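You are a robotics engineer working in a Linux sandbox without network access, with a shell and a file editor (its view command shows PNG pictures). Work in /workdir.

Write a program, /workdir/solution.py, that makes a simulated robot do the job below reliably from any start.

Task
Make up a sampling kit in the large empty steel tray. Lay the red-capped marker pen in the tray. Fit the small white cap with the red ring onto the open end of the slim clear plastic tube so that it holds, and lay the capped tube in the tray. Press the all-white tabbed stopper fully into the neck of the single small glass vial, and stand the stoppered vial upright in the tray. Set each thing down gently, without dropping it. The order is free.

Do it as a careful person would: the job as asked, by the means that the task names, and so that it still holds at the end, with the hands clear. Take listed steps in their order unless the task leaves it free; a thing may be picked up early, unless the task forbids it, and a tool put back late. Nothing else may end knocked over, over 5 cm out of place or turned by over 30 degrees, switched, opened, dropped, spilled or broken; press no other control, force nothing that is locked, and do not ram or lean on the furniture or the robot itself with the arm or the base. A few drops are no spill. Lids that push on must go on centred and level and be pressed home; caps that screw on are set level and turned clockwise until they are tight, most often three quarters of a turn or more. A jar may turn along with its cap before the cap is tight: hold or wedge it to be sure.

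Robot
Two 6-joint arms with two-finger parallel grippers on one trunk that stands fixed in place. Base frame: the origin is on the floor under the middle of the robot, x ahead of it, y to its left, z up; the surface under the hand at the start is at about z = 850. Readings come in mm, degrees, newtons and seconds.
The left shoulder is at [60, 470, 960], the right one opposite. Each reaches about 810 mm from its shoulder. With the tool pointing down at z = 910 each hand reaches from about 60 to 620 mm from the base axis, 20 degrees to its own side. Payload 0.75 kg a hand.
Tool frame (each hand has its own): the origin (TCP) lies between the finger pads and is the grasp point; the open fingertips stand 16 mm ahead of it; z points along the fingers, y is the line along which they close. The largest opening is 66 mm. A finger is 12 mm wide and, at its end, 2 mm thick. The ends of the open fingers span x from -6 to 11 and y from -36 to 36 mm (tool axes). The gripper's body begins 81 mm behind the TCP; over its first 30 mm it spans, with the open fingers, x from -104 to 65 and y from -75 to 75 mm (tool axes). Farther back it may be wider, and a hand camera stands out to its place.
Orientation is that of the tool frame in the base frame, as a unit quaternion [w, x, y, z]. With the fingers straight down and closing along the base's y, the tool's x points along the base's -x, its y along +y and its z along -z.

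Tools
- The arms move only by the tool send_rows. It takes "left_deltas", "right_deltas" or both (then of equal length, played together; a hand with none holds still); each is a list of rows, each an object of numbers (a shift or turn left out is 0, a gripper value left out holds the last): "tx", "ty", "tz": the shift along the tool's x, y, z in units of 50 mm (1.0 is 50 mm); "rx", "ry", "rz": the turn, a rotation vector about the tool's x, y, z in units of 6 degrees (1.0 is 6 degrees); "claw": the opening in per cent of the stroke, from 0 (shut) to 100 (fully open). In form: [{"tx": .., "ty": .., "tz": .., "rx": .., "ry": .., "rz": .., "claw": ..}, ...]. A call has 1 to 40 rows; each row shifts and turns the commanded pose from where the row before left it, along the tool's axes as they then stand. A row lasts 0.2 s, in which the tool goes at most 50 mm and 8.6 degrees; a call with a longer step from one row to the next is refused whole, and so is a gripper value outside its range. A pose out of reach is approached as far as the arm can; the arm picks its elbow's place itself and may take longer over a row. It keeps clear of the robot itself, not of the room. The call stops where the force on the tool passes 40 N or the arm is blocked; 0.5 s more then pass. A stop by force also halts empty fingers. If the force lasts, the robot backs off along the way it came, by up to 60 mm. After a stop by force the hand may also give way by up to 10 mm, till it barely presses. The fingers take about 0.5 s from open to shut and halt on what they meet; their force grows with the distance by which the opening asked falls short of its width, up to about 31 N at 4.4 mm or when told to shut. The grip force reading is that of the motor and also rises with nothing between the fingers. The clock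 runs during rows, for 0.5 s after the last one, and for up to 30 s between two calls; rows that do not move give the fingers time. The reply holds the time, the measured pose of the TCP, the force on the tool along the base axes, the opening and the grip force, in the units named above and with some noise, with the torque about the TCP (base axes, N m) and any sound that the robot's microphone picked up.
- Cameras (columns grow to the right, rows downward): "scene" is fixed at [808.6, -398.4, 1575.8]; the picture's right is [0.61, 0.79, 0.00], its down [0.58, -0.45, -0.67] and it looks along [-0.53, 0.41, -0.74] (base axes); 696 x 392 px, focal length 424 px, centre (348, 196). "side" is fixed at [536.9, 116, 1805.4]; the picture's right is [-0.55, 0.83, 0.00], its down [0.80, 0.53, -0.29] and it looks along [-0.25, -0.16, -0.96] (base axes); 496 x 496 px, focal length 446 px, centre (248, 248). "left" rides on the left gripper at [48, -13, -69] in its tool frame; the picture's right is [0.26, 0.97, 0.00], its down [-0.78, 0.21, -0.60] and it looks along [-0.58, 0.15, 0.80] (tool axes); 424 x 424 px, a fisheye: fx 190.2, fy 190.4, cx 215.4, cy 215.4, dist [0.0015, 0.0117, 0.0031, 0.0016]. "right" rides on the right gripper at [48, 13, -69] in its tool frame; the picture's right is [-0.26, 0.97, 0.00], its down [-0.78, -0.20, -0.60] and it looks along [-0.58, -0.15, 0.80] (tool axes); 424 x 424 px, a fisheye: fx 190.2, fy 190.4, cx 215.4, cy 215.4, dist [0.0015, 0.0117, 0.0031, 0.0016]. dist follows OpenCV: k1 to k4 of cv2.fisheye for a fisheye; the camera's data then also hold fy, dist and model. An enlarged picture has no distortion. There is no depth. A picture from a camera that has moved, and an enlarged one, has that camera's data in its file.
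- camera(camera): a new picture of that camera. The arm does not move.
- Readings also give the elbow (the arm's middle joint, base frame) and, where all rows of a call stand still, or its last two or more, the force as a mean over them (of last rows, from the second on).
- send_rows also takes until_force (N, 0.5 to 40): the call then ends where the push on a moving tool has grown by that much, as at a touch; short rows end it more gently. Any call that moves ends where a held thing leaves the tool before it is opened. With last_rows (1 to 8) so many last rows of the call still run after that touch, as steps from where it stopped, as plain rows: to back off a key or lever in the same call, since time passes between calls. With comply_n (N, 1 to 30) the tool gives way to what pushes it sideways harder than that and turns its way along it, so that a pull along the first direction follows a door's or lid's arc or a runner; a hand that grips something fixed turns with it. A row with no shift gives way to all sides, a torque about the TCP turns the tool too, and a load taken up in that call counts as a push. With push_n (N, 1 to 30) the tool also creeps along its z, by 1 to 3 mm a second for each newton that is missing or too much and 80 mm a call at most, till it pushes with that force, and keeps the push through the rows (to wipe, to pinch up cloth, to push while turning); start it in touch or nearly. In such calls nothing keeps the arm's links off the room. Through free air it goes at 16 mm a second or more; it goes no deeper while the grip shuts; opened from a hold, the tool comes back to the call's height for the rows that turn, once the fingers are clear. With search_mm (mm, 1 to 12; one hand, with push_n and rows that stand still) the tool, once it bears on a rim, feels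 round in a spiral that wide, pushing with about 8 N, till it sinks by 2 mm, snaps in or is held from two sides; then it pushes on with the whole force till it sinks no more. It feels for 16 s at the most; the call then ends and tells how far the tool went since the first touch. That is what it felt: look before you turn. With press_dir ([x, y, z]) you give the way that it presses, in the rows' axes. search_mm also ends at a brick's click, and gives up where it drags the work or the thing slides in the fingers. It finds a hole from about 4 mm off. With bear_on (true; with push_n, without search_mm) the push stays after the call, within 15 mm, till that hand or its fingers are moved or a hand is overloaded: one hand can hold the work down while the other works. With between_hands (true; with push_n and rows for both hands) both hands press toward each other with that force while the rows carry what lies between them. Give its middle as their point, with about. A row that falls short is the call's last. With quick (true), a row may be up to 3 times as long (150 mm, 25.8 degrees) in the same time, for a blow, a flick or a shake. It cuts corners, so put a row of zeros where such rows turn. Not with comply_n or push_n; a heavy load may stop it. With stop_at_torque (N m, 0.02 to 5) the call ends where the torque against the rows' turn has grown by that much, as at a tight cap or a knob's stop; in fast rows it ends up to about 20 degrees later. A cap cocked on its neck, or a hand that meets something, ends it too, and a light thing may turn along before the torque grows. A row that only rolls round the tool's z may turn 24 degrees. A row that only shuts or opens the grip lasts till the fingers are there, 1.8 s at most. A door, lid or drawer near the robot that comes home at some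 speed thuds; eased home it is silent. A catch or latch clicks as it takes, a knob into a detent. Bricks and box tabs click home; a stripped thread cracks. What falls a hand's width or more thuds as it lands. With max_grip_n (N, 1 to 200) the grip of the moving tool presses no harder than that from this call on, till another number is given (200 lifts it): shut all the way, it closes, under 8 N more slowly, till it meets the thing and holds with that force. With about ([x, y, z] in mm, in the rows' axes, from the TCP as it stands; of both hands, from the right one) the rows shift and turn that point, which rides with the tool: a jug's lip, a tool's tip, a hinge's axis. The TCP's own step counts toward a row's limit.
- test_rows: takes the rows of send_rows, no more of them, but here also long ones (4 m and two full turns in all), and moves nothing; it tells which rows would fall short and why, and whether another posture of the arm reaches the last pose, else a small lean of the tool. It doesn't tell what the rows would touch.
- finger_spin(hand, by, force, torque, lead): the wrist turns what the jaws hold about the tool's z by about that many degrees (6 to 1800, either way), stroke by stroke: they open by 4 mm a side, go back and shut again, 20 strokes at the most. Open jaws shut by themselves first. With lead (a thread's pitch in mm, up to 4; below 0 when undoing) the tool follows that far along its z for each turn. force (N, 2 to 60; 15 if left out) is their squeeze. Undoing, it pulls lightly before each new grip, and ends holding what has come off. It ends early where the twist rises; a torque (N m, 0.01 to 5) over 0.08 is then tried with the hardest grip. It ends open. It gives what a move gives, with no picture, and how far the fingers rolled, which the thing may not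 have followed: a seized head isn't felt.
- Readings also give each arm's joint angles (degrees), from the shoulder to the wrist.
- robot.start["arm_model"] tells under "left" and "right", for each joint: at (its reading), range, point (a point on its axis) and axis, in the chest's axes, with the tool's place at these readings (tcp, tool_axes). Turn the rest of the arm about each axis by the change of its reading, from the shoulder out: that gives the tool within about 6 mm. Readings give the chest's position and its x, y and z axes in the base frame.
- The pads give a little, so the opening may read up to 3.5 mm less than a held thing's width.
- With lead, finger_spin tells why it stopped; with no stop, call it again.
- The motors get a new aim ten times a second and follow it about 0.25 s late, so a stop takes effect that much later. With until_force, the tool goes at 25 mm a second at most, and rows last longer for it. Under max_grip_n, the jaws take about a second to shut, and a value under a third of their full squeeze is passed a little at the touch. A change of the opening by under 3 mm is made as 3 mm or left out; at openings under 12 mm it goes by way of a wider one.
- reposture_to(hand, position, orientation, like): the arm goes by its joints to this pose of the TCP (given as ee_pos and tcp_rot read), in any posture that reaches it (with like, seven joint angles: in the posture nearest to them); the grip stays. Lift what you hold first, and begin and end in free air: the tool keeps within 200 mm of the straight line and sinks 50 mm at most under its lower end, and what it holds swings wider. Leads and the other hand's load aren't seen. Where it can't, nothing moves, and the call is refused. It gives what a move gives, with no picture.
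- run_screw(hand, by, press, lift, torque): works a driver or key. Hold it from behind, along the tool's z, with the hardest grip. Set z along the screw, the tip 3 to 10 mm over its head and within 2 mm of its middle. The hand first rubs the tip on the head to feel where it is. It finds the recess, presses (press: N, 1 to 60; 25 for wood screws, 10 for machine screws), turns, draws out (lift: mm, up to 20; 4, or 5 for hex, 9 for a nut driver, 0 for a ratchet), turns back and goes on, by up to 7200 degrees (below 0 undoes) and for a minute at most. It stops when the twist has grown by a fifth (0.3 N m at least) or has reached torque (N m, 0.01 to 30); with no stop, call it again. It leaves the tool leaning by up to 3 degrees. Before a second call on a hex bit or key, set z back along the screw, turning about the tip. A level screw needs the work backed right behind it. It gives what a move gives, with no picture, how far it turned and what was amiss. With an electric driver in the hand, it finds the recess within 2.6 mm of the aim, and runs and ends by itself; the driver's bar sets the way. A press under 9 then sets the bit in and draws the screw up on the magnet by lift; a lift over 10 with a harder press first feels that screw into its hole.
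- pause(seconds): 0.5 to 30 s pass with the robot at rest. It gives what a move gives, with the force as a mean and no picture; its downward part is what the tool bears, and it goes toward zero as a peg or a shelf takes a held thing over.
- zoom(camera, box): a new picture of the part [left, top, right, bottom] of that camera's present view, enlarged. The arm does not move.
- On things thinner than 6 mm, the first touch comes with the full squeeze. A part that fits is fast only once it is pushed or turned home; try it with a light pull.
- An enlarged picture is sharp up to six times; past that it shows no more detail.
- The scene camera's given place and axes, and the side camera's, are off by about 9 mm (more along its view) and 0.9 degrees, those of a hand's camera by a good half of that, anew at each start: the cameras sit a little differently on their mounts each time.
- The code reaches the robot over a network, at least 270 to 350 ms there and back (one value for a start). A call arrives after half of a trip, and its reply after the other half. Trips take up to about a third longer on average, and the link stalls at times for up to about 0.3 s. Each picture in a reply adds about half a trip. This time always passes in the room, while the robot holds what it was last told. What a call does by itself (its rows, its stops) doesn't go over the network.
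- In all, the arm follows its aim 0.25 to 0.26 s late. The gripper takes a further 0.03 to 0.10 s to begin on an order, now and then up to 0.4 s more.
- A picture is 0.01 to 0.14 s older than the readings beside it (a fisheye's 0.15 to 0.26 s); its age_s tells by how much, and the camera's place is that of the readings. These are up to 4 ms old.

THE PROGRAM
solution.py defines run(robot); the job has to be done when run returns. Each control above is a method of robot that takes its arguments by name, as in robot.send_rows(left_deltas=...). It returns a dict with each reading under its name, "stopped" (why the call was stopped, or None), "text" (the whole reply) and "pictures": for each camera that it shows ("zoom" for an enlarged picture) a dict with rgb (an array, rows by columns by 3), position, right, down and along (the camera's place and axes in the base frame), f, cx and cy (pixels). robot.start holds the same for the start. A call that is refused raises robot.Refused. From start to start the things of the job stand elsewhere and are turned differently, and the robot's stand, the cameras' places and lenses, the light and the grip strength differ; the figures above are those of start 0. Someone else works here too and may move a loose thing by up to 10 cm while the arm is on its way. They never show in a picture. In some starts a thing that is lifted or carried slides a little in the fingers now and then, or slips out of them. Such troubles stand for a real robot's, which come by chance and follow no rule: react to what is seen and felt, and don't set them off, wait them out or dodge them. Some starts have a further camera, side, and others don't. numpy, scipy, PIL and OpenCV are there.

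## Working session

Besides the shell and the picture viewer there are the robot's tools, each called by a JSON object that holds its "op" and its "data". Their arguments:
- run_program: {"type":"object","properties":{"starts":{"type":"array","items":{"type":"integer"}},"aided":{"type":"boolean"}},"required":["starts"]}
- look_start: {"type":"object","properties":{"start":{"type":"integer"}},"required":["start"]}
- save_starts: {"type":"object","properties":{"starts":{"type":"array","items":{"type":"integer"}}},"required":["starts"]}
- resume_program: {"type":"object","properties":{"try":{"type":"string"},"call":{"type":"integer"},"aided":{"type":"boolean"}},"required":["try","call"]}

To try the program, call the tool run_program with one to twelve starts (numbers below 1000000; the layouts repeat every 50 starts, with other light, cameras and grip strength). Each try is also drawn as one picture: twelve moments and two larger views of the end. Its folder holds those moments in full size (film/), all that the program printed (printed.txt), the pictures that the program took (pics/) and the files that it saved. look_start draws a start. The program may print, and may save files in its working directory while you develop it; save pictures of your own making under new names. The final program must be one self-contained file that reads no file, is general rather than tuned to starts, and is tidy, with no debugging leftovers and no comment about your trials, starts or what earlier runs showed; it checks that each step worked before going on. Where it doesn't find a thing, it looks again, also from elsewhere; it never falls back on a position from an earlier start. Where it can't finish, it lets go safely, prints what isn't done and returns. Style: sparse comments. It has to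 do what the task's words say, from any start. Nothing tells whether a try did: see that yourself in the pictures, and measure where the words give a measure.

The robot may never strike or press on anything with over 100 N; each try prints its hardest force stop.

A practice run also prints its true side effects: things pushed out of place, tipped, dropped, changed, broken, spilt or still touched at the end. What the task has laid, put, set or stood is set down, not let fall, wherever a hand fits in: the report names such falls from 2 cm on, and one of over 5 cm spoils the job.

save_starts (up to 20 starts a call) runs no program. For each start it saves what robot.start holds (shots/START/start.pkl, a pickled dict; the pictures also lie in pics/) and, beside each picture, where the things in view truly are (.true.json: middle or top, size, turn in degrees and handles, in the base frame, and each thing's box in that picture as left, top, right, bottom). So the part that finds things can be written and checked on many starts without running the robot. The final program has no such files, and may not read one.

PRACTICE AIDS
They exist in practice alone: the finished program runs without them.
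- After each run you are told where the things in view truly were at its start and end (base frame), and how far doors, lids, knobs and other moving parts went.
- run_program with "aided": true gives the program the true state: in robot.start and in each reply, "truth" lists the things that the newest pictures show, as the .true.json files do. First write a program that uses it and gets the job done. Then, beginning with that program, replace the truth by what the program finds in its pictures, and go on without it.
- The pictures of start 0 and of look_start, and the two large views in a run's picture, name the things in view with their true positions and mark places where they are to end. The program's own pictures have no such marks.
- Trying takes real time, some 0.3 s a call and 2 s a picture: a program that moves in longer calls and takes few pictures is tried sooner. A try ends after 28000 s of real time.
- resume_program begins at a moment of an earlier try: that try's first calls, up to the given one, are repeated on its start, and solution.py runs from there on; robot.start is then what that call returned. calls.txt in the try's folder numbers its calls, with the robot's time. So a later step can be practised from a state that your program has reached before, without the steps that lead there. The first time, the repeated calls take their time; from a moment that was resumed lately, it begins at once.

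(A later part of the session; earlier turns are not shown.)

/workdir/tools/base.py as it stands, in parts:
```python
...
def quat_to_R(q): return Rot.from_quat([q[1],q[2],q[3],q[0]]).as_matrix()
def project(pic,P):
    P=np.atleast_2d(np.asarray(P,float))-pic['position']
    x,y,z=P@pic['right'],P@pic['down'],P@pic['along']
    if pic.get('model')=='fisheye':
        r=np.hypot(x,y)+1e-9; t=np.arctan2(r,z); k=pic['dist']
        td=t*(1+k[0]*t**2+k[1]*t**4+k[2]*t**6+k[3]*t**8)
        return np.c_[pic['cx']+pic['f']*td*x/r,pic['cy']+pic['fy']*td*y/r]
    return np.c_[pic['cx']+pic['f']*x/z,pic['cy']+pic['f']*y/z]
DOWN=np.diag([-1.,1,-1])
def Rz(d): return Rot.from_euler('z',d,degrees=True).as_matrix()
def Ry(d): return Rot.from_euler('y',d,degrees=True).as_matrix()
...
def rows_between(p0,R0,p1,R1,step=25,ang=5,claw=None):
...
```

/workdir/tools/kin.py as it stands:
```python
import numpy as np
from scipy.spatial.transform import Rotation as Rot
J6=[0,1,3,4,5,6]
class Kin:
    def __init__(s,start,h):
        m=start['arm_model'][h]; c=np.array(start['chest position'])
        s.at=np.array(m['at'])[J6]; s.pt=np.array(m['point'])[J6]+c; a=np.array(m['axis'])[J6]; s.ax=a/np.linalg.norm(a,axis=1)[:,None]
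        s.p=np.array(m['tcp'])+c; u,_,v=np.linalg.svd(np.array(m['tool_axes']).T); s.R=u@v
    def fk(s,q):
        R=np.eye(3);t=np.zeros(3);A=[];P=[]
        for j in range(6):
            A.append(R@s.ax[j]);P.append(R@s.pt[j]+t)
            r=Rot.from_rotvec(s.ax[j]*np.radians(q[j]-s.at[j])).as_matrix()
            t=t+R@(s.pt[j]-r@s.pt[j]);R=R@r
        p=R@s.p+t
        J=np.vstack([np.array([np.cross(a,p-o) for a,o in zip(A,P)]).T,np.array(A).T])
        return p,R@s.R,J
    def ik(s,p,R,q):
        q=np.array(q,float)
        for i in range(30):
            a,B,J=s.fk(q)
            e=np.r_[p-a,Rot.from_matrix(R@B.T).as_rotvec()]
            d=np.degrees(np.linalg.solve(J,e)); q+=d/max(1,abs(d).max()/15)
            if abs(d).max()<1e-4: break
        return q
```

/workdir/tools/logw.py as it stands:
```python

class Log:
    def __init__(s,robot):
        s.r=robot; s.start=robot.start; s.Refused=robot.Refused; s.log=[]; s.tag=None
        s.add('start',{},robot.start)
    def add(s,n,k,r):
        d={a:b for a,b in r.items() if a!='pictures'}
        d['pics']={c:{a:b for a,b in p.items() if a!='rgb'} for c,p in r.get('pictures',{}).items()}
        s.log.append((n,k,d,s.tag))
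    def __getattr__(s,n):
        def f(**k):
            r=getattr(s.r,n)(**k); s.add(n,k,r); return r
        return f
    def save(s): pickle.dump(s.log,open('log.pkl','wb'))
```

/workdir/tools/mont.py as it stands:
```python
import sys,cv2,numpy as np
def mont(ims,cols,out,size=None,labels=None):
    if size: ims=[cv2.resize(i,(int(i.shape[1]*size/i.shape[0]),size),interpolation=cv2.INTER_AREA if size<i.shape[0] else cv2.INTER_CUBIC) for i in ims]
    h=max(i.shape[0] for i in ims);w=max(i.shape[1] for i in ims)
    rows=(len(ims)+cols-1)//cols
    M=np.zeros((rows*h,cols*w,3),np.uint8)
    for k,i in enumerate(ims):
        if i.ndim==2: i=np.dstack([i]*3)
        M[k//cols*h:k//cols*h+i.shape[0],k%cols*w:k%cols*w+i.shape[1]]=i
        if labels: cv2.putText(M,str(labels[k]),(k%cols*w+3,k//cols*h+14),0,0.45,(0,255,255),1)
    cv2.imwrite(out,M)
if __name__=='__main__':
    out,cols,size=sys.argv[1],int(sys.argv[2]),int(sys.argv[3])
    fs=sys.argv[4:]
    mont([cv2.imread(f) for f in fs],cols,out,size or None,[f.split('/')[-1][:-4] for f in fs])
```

View /workdir/v/a.png

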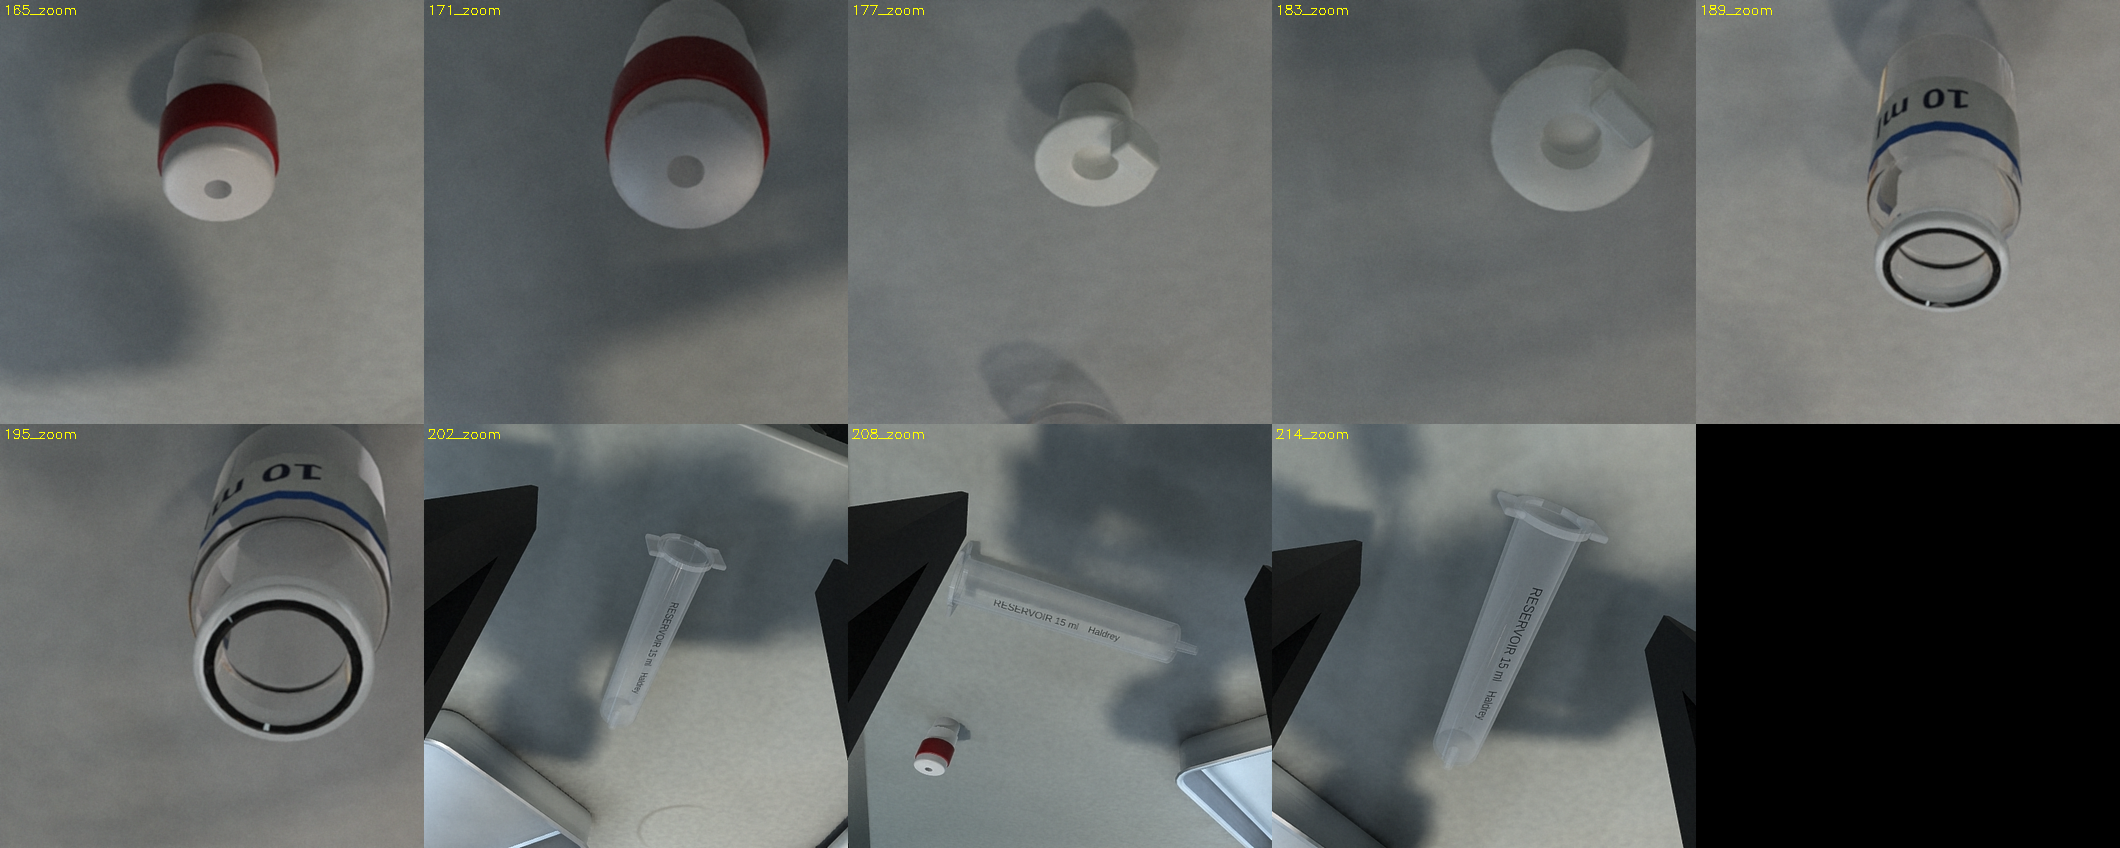

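View /workdir/v/b.png

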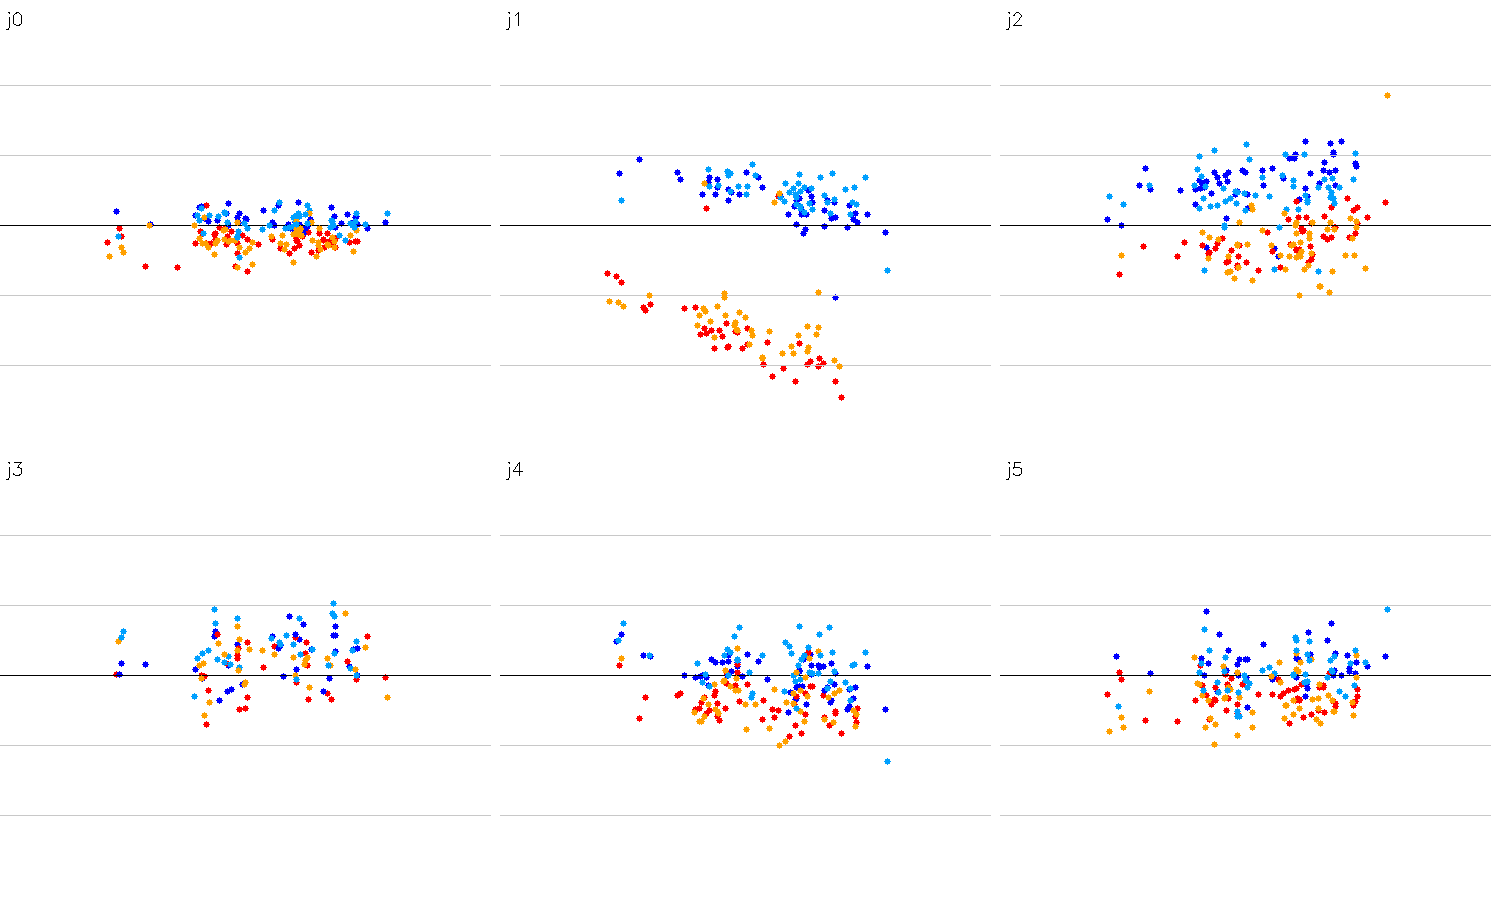

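```bash
cd /workdir; cat > tools/meas.py <<'E'
import sys; sys.path.insert(0,'/workdir/tools')
from base import *
from mont import mont
from scipy import ndimage as ndi, optimize as opt
np.set_printoptions(precision=2,suppress=True,linewidth=200)
def load(f):
    p=json.load(open(f[:-4]+'.json')); p={k:(np.array(v) if isinstance(v,list) else v) for k,v in p.items()}
    p['rgb']=cv2.imread(f)[:,:,::-1].copy(); return p
def ray(p,u,v):
    d=p['right']*(u-p['cx'])/p['f']+p['down']*(v-p['cy'])/p['f']+p['along']; return d/np.linalg.norm(d)
def stretch(im):
    lo,hi=np.percentile(im,[0.5,99.8]); return np.clip((im.astype(float)-lo)/(hi-lo)*255,0,255).astype(np.uint8)
def side_view(p,C,zr=(-6,52),w=17,s=14):
    C=np.array(C,float); d=C-p['position']; d/=np.linalg.norm(d)
    ex=np.cross(d,[0,0,1]); ex/=np.linalg.norm(ex); ey=np.cross(ex,d)
    X,Y=np.meshgrid(np.arange(-w,w,1/s),np.arange(zr[1],zr[0],-1/s))
    P=C+X[...,None]*ex+Y[...,None]*ey
    uv=project(p,P.reshape(-1,3)).reshape(X.shape+(2,)).astype(np.float32)
    im=stretch(cv2.remap(p['rgb'],uv[...,0],uv[...,1],cv2.INTER_CUBIC,borderMode=cv2.BORDER_REPLICATE))[:,:,::-1].copy()
    for y in range(zr[0]+1,zr[1]): cv2.line(im,(0,int((zr[1]-y)*s)),(14 if y%5==0 else 6,int((zr[1]-y)*s)),(0,255,255))
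    for x in range(-w,w): cv2.line(im,(int((x+w)*s),0),(int((x+w)*s),14 if x%5==0 else 6),(0,255,255))
    print('elev',np.degrees(np.arcsin(-d[2])))
    return im
E
cat tools/base.py tools/kin.py tools/logw.py > solution.py; cat >> solution.py <<'E'

def run(robot):
    robot=Log(robot)
    s=robot.start
    T={t['name']:t for t in s['truth'] if 'centre' in t}
    cmd={h:(np.array(s[h+'_ee_pos']),quat_to_R(s[h+'_tcp_rot'])) for h in('left','right')}
    def go(h,p,R,still=0,**k):
        p=np.array(p,float)
        rows=rows_between(*cmd[h],p,R,**k)+[{}]*still
        robot.tag=(h,p,R)
        r=robot.send_rows(**{h+'_deltas':rows}); cmd[h]=(p,R)
        if 'reach' in r['text'] or r['stopped']: print(r['text'][-500:])
        return r
    def snap(h,c,w):
        r=robot.camera(camera=h)
        u,v=project(r['pictures'][h],c)[0]
        return robot.zoom(camera=h,box=[int(u-w),int(v-w),int(u+w),int(v+w)])
    try:
        go('left',[250,330,1050],DOWN)
        h='right'
        for nme in ['red-ringed cap','white tabbed stopper','empty glass vial']:
            r=robot.camera(camera='scene'); T.update({t['name']:t for t in r['truth'] if 'centre' in t})
            c=np.array(T[nme]['centre'])
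            az=np.degrees(np.arctan2(c[1]+470,c[0]-60))
            R=Rz(az)@Ry(-25)@DOWN
            p=c+Rz(az)@[-75,0,0]; p[2]=890
            go(h,p+[0,0,70],R); go(h,p,R); snap(h,c,36); go(h,p+[0,0,70],R)
        go(h,[300,-300,1050],DOWN)
        for c in ('scene','side'):
          for nme in T:
            if nme not in ('marker pen','steel instrument tray','plastic reservoir tube'): continue
            u,v=project(s['pictures'][c],T[nme]['centre'])[0]; w=58 if 'tray' in nme else 41
            robot.zoom(camera=c,box=[int(u-w),int(v-w),int(u+w),int(v+w)])
        for cl in (100,70,40,20,0):
            robot.send_rows(left_deltas=[{'claw':cl}]*4,right_deltas=[{'claw':cl}]*4)
            r=robot.camera(camera='right'); print(cl,r['left_width'],r['right_width'],r['right_grip_force'])
            robot.zoom(camera='right',box=[135,115,295,275])
    finally: robot.save()
E
```

```text
(no output)
```

{"op": "run_program", "data": {"starts": [13], "aided": true}}

```text
start 13: the program crashed; ended at 31 s after 28 calls; force stops 0; side effects: none; picture: runs/006_start13/film.png
truly, at the start (base frame, mm): marker pen middle [395.0, 185.0, 859.0], turned 104.0 degrees; steel instrument tray top [582.0, -135.0, 851.0], turned -82.0 degrees; plastic reservoir tube middle [348.0, 72.0, 859.0], turned -91.0 degrees; white tabbed stopper middle [426.0, -164.0, 860.0], turned -27.0 degrees; vial neck top [397.0, -250.0, 882.0], turned -32.0 degrees; empty glass vial middle [397.0, -250.0, 872.0], turned -32.0 degrees; red-ringed cap middle [300.0, -50.0, 864.0], turned -90.0 degrees; steel instrument tray middle [582.0, -135.0, 861.0], turned -82.0 degrees
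truly, at the end (base frame, mm): marker pen middle [395.0, 185.0, 859.0], turned 104.0 degrees; steel instrument tray top [582.0, -135.0, 851.0], turned -82.0 degrees; plastic reservoir tube middle [348.0, 72.0, 859.0], turned -91.0 degrees; white tabbed stopper middle [426.0, -164.0, 860.0], turned -27.0 degrees; vial neck top [399.0, -252.0, 882.0], turned -32.0 degrees; empty glass vial middle [399.0, -252.0, 872.0], turned -32.0 degrees; red-ringed cap middle [300.0, -50.0, 864.0], turned -90.0 degrees; steel instrument tray middle [582.0, -135.0, 861.0], turned -82.0 degrees
truly, parts that move: top drawer slides from 0 (shut) to 455 (open) mm: 0 at the start, 0 to 0 on the way, 0 at the end; second drawer slides from 0 (shut) to 455 (open) mm: 0 at the start, 0 to 0 on the way, 0 at the end
Traceback (most recent call last):
  File "solution.py", line 102, in run
    r=robot.camera(camera='right'); print(cl,r['left_width'],r['right_width'],r['right_grip_force'])
                                             ~^^^^^^^^^^^^^^
KeyError: 'left_width'
```

```bash
cd /workdir; ls runs/006_start13/pics | grep zoom.png | tr '\n' ' '; python3 - <<'E'
import sys; sys.path.insert(0,'tools')
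from meas import *
import glob
fs=sorted(glob.glob('runs/006_start13/pics/*zoom.png'))
ims=[stretch(cv2.imread(f)) for f in fs]
mont(ims[:3],3,'v/a.png',700)
mont(ims[6:9]+ims[9:],4,'v/b.png',450)
E
```

```text
007_zoom.png 013_zoom.png 020_zoom.png 024_zoom.png 025_zoom.png 026_zoom.png 027_zoom.png 028_zoom.png 029_zoom.png 
```

View /workdir/v/a.png

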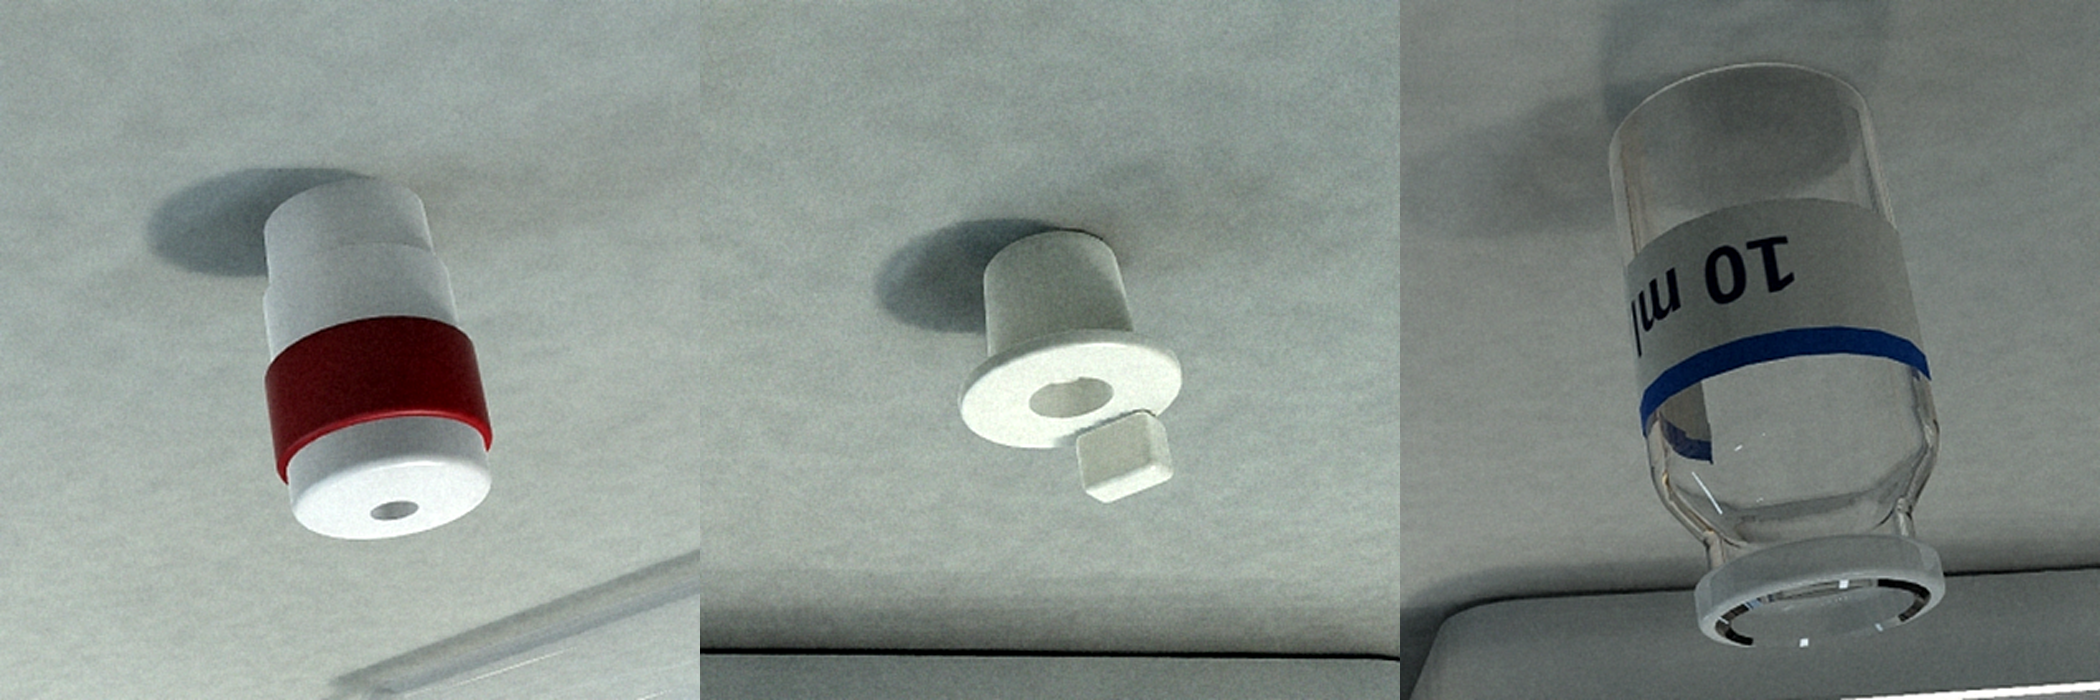

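View /workdir/v/b.png

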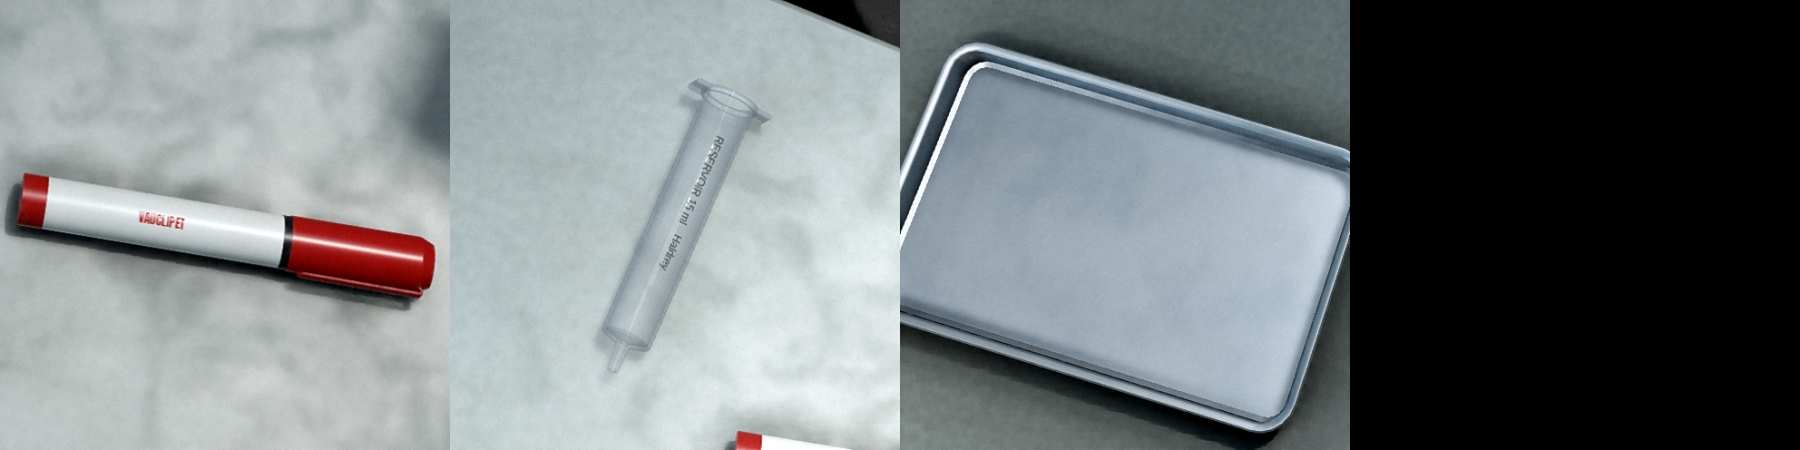

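```bash
cd /workdir; cat tools/base.py tools/kin.py tools/logw.py > solution.py; cat >> solution.py <<'E'

def run(robot):
    robot=Log(robot)
    s=robot.start
    cmd={h:(np.array(s[h+'_ee_pos']),quat_to_R(s[h+'_tcp_rot'])) for h in('left','right')}
    def go(h,p,R,still=0,**k):
        p=np.array(p,float)
        rows=rows_between(*cmd[h],p,R,**k)+[{}]*still
        r=robot.send_rows(**{h+'_deltas':rows}); cmd[h]=(p,R)
        return r
    try:
        go('left',[330,200,1000],DOWN); go('right',[330,-250,1000],DOWN)
        for cl in (100,50,0):
            r=robot.send_rows(left_deltas=[{'claw':cl}]*5,right_deltas=[{'claw':cl}]*5)
            print(cl,r['left_width'],r['right_width'],r['right_grip_force'])
            for h in cmd: robot.zoom(camera=h,box=[125,110,305,290])
    finally: robot.save()
E
```

```text
(no output)
```

{"op": "run_program", "data": {"starts": [0,1,2,3,4,5], "aided": true}}

```text
start 0: the program ran to its end; ended at 13 s after 11 calls; force stops 0; side effects: none; picture: runs/007_start0/film.png
truly, at the start (base frame, mm): marker pen middle [444.0, 230.0, 859.0], turned 2.0 degrees; steel instrument tray top [542.0, -21.0, 851.0], turned -36.0 degrees; plastic reservoir tube middle [348.0, 72.0, 859.0], turned -91.0 degrees; white tabbed stopper middle [356.0, -288.0, 860.0], turned 42.0 degrees; vial neck top [453.0, -295.0, 882.0], turned -68.0 degrees; empty glass vial middle [453.0, -295.0, 872.0], turned -68.0 degrees; red-ringed cap middle [300.0, -50.0, 864.0], turned -90.0 degrees; steel instrument tray middle [542.0, -21.0, 861.0], turned -36.0 degrees
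truly, at the end (base frame, mm): marker pen middle [444.0, 230.0, 859.0], turned 2.0 degrees; steel instrument tray top [542.0, -21.0, 851.0], turned -36.0 degrees; plastic reservoir tube middle [348.0, 72.0, 859.0], turned -91.0 degrees; white tabbed stopper middle [356.0, -288.0, 860.0], turned 42.0 degrees; vial neck top [453.0, -295.0, 882.0], turned -68.0 degrees; empty glass vial middle [453.0, -295.0, 872.0], turned -68.0 degrees; red-ringed cap middle [300.0, -50.0, 864.0], turned -90.0 degrees; steel instrument tray middle [542.0, -21.0, 861.0], turned -36.0 degrees; lab balance tare button middle [741.0, 170.0, 911.0], slid to -0.0 (shut 0.0, open 2.0)
truly, parts that move: lab balance tare button slides from 0 (shut) to 2 (open) mm: -0 at the start, -0 to -0 on the way, -0 at the end
100 66.1 66.1 0.0
50 33.0 33.0 0.0
0 0.0 0.0 23.9

start 1: the program ran to its end; ended at 14 s after 11 calls; force stops 0; side effects: none; picture: runs/007_start1/film.png
truly, at the start (base frame, mm): marker pen middle [455.0, 56.0, 859.0], turned 164.0 degrees; steel instrument tray top [512.0, -124.0, 851.0], turned 54.0 degrees; plastic reservoir tube middle [298.0, 72.0, 859.0], turned -91.0 degrees; white tabbed stopper middle [267.0, -150.0, 860.0], turned 154.0 degrees; vial neck top [361.0, -216.0, 882.0], turned 41.0 degrees; empty glass vial middle [361.0, -216.0, 872.0], turned 41.0 degrees; red-ringed cap middle [250.0, -50.0, 864.0], turned -90.0 degrees; steel instrument tray middle [512.0, -124.0, 861.0], turned 54.0 degrees
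truly, at the end (base frame, mm): marker pen middle [455.0, 56.0, 859.0], turned 164.0 degrees; steel instrument tray top [512.0, -124.0, 851.0], turned 54.0 degrees; plastic reservoir tube middle [298.0, 72.0, 859.0], turned -91.0 degrees; white tabbed stopper middle [267.0, -150.0, 860.0], turned 154.0 degrees; vial neck top [361.0, -216.0, 882.0], turned 41.0 degrees; empty glass vial middle [361.0, -216.0, 872.0], turned 41.0 degrees; red-ringed cap middle [250.0, -50.0, 864.0], turned -90.0 degrees; steel instrument tray middle [512.0, -124.0, 861.0], turned 54.0 degrees; lab balance tare button middle [691.0, 170.0, 911.0], slid to -0.0 (shut 0.0, open 2.0)
truly, parts that move: lab balance tare button slides from 0 (shut) to 2 (open) mm: -0 at the start, -0 to -0 on the way, -0 at the end
100 66.0 66.0 0.0
50 33.0 33.0 0.0
0 0.0 0.0 25.8

start 2: the program ran to its end; ended at 14 s after 11 calls; force stops 0; side effects: none; picture: runs/007_start2/film.png
truly, at the start (base frame, mm): marker pen middle [369.0, 187.0, 859.0], turned 74.0 degrees; steel instrument tray top [543.0, -82.0, 851.0], turned -178.0 degrees; plastic reservoir tube middle [298.0, 22.0, 859.0], turned -91.0 degrees; white tabbed stopper middle [209.0, -147.0, 860.0], turned -162.0 degrees; vial neck top [485.0, -190.0, 882.0], turned 76.0 degrees; empty glass vial middle [485.0, -190.0, 872.0], turned 76.0 degrees; red-ringed cap middle [250.0, -100.0, 864.0], turned -90.0 degrees; steel instrument tray middle [543.0, -82.0, 861.0], turned -178.0 degrees
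truly, at the end (base frame, mm): marker pen middle [369.0, 187.0, 859.0], turned 74.0 degrees; steel instrument tray top [543.0, -82.0, 851.0], turned -178.0 degrees; plastic reservoir tube middle [298.0, 22.0, 859.0], turned -91.0 degrees; white tabbed stopper middle [209.0, -147.0, 860.0], turned -162.0 degrees; vial neck top [485.0, -190.0, 882.0], turned 76.0 degrees; empty glass vial middle [485.0, -190.0, 872.0], turned 76.0 degrees; red-ringed cap middle [250.0, -100.0, 864.0], turned -90.0 degrees; steel instrument tray middle [543.0, -82.0, 861.0], turned -178.0 degrees; lab balance tare button middle [691.0, 120.0, 911.0], slid to -0.0 (shut 0.0, open 2.0)
truly, parts that move: lab balance tare button slides from 0 (shut) to 2 (open) mm: -0 at the start, -0 to -0 on the way, -0 at the end
100 65.9 65.9 0.0
50 33.0 33.0 0.1
0 0.0 0.0 23.6

start 3: the program ran to its end; ended at 13 s after 11 calls; force stops 0; side effects: none; picture: runs/007_start3/film.png
truly, at the start (base frame, mm): marker pen middle [440.0, 155.0, 859.0], turned -9.0 degrees; steel instrument tray top [515.0, 5.0, 851.0], turned -8.0 degrees; plastic reservoir tube middle [298.0, 72.0, 859.0], turned -91.0 degrees; white tabbed stopper middle [248.0, -263.0, 860.0], turned 17.0 degrees; vial neck top [463.0, -173.0, 882.0], turned -117.0 degrees; empty glass vial middle [463.0, -173.0, 872.0], turned -117.0 degrees; red-ringed cap middle [250.0, -50.0, 864.0], turned -90.0 degrees; steel instrument tray middle [515.0, 5.0, 861.0], turned -8.0 degrees
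truly, at the end (base frame, mm): marker pen middle [440.0, 155.0, 859.0], turned -9.0 degrees; steel instrument tray top [515.0, 5.0, 851.0], turned -8.0 degrees; plastic reservoir tube middle [298.0, 72.0, 859.0], turned -91.0 degrees; white tabbed stopper middle [248.0, -263.0, 860.0], turned 17.0 degrees; vial neck top [463.0, -173.0, 882.0], turned -117.0 degrees; empty glass vial middle [463.0, -173.0, 872.0], turned -117.0 degrees; red-ringed cap middle [250.0, -50.0, 864.0], turned -90.0 degrees; steel instrument tray middle [515.0, 5.0, 861.0], turned -8.0 degrees; lab balance tare button middle [691.0, 170.0, 911.0], slid to -0.0 (shut 0.0, open 2.0)
truly, parts that move: lab balance tare button slides from 0 (shut) to 2 (open) mm: -0 at the start, -0 to -0 on the way, -0 at the end
100 66.0 66.0 0.0
50 33.0 33.0 0.2
0 0.0 0.0 18.3

start 4: the program ran to its end; ended at 13 s after 11 calls; force stops 0; side effects: none; picture: runs/007_start4/film.png
truly, at the start (base frame, mm): marker pen middle [242.0, 224.0, 859.0], turned -52.0 degrees; steel instrument tray top [500.0, 42.0, 851.0], turned -28.0 degrees; plastic reservoir tube middle [298.0, 72.0, 859.0], turned -91.0 degrees; white tabbed stopper middle [289.0, -27.0, 860.0], turned -12.0 degrees; vial neck top [265.0, -256.0, 882.0], turned -12.0 degrees; empty glass vial middle [265.0, -256.0, 872.0], turned -12.0 degrees; red-ringed cap middle [250.0, -50.0, 864.0], turned -90.0 degrees; steel instrument tray middle [500.0, 42.0, 861.0], turned -28.0 degrees
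truly, at the end (base frame, mm): marker pen middle [242.0, 224.0, 859.0], turned -52.0 degrees; steel instrument tray top [500.0, 42.0, 851.0], turned -28.0 degrees; plastic reservoir tube middle [298.0, 72.0, 859.0], turned -91.0 degrees; white tabbed stopper middle [289.0, -27.0, 860.0], turned -12.0 degrees; vial neck top [265.0, -256.0, 882.0], turned -12.0 degrees; empty glass vial middle [265.0, -256.0, 872.0], turned -12.0 degrees; red-ringed cap middle [250.0, -50.0, 864.0], turned -90.0 degrees; steel instrument tray middle [500.0, 42.0, 861.0], turned -28.0 degrees; lab balance tare button middle [691.0, 170.0, 911.0], slid to -0.0 (shut 0.0, open 2.0)
truly, parts that move: lab balance tare button slides from 0 (shut) to 2 (open) mm: -0 at the start, -0 to -0 on the way, -0 at the end
100 65.9 65.9 0.0
50 32.9 32.9 0.1
0 0.0 0.0 24.1

start 5: the program ran to its end; ended at 13 s after 11 calls; force stops 0; side effects: none; picture: runs/007_start5/film.png
truly, at the start (base frame, mm): marker pen middle [390.0, 180.0, 859.0], turned 9.0 degrees; steel instrument tray top [476.0, -74.0, 851.0], turned -66.0 degrees; plastic reservoir tube middle [298.0, 22.0, 859.0], turned -91.0 degrees; white tabbed stopper middle [295.0, -181.0, 860.0], turned -43.0 degrees; vial neck top [442.0, -228.0, 882.0], turned 152.0 degrees; empty glass vial middle [442.0, -228.0, 872.0], turned 152.0 degrees; red-ringed cap middle [250.0, -100.0, 864.0], turned -90.0 degrees; steel instrument tray middle [476.0, -74.0, 861.0], turned -66.0 degrees; lab balance tare button middle [691.0, 120.0, 911.0], slid to -0.0 (shut 0.0, open 2.0)
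truly, at the end (base frame, mm): marker pen middle [390.0, 180.0, 859.0], turned 9.0 degrees; steel instrument tray top [476.0, -74.0, 851.0], turned -66.0 degrees; plastic reservoir tube middle [298.0, 22.0, 859.0], turned -91.0 degrees; white tabbed stopper middle [295.0, -181.0, 860.0], turned -43.0 degrees; vial neck top [442.0, -228.0, 882.0], turned 152.0 degrees; empty glass vial middle [442.0, -228.0, 872.0], turned 152.0 degrees; red-ringed cap middle [250.0, -100.0, 864.0], turned -90.0 degrees; steel instrument tray middle [476.0, -74.0, 861.0], turned -66.0 degrees; lab balance tare button middle [691.0, 120.0, 911.0], slid to -0.0 (shut 0.0, open 2.0)
truly, parts that move: lab balance tare button slides from 0 (shut) to 2 (open) mm: -0 at the start, -0 to -0 on the way, -0 at the end
100 65.9 65.9 0.1
50 33.1 33.1 0.0
0 0.0 0.0 20.3
```

```bash
cd /workdir; python3 - <<'E'
import sys; sys.path.insert(0,'tools')
from meas import *
import glob
fs=sorted(glob.glob('runs/007_start1/pics/*zoom.png'))
ims=[(255*(cv2.imread(f)/255.)**0.55).astype(np.uint8) for f in fs]
mont(ims[0::2]+ims[1::2],3,'v/a.png',560)
E
cat runs/007_start1/printed.txt
```

```text
100 66.0 66.0 0.0
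50 33.0 33.0 0.0
0 0.0 0.0 25.8
```

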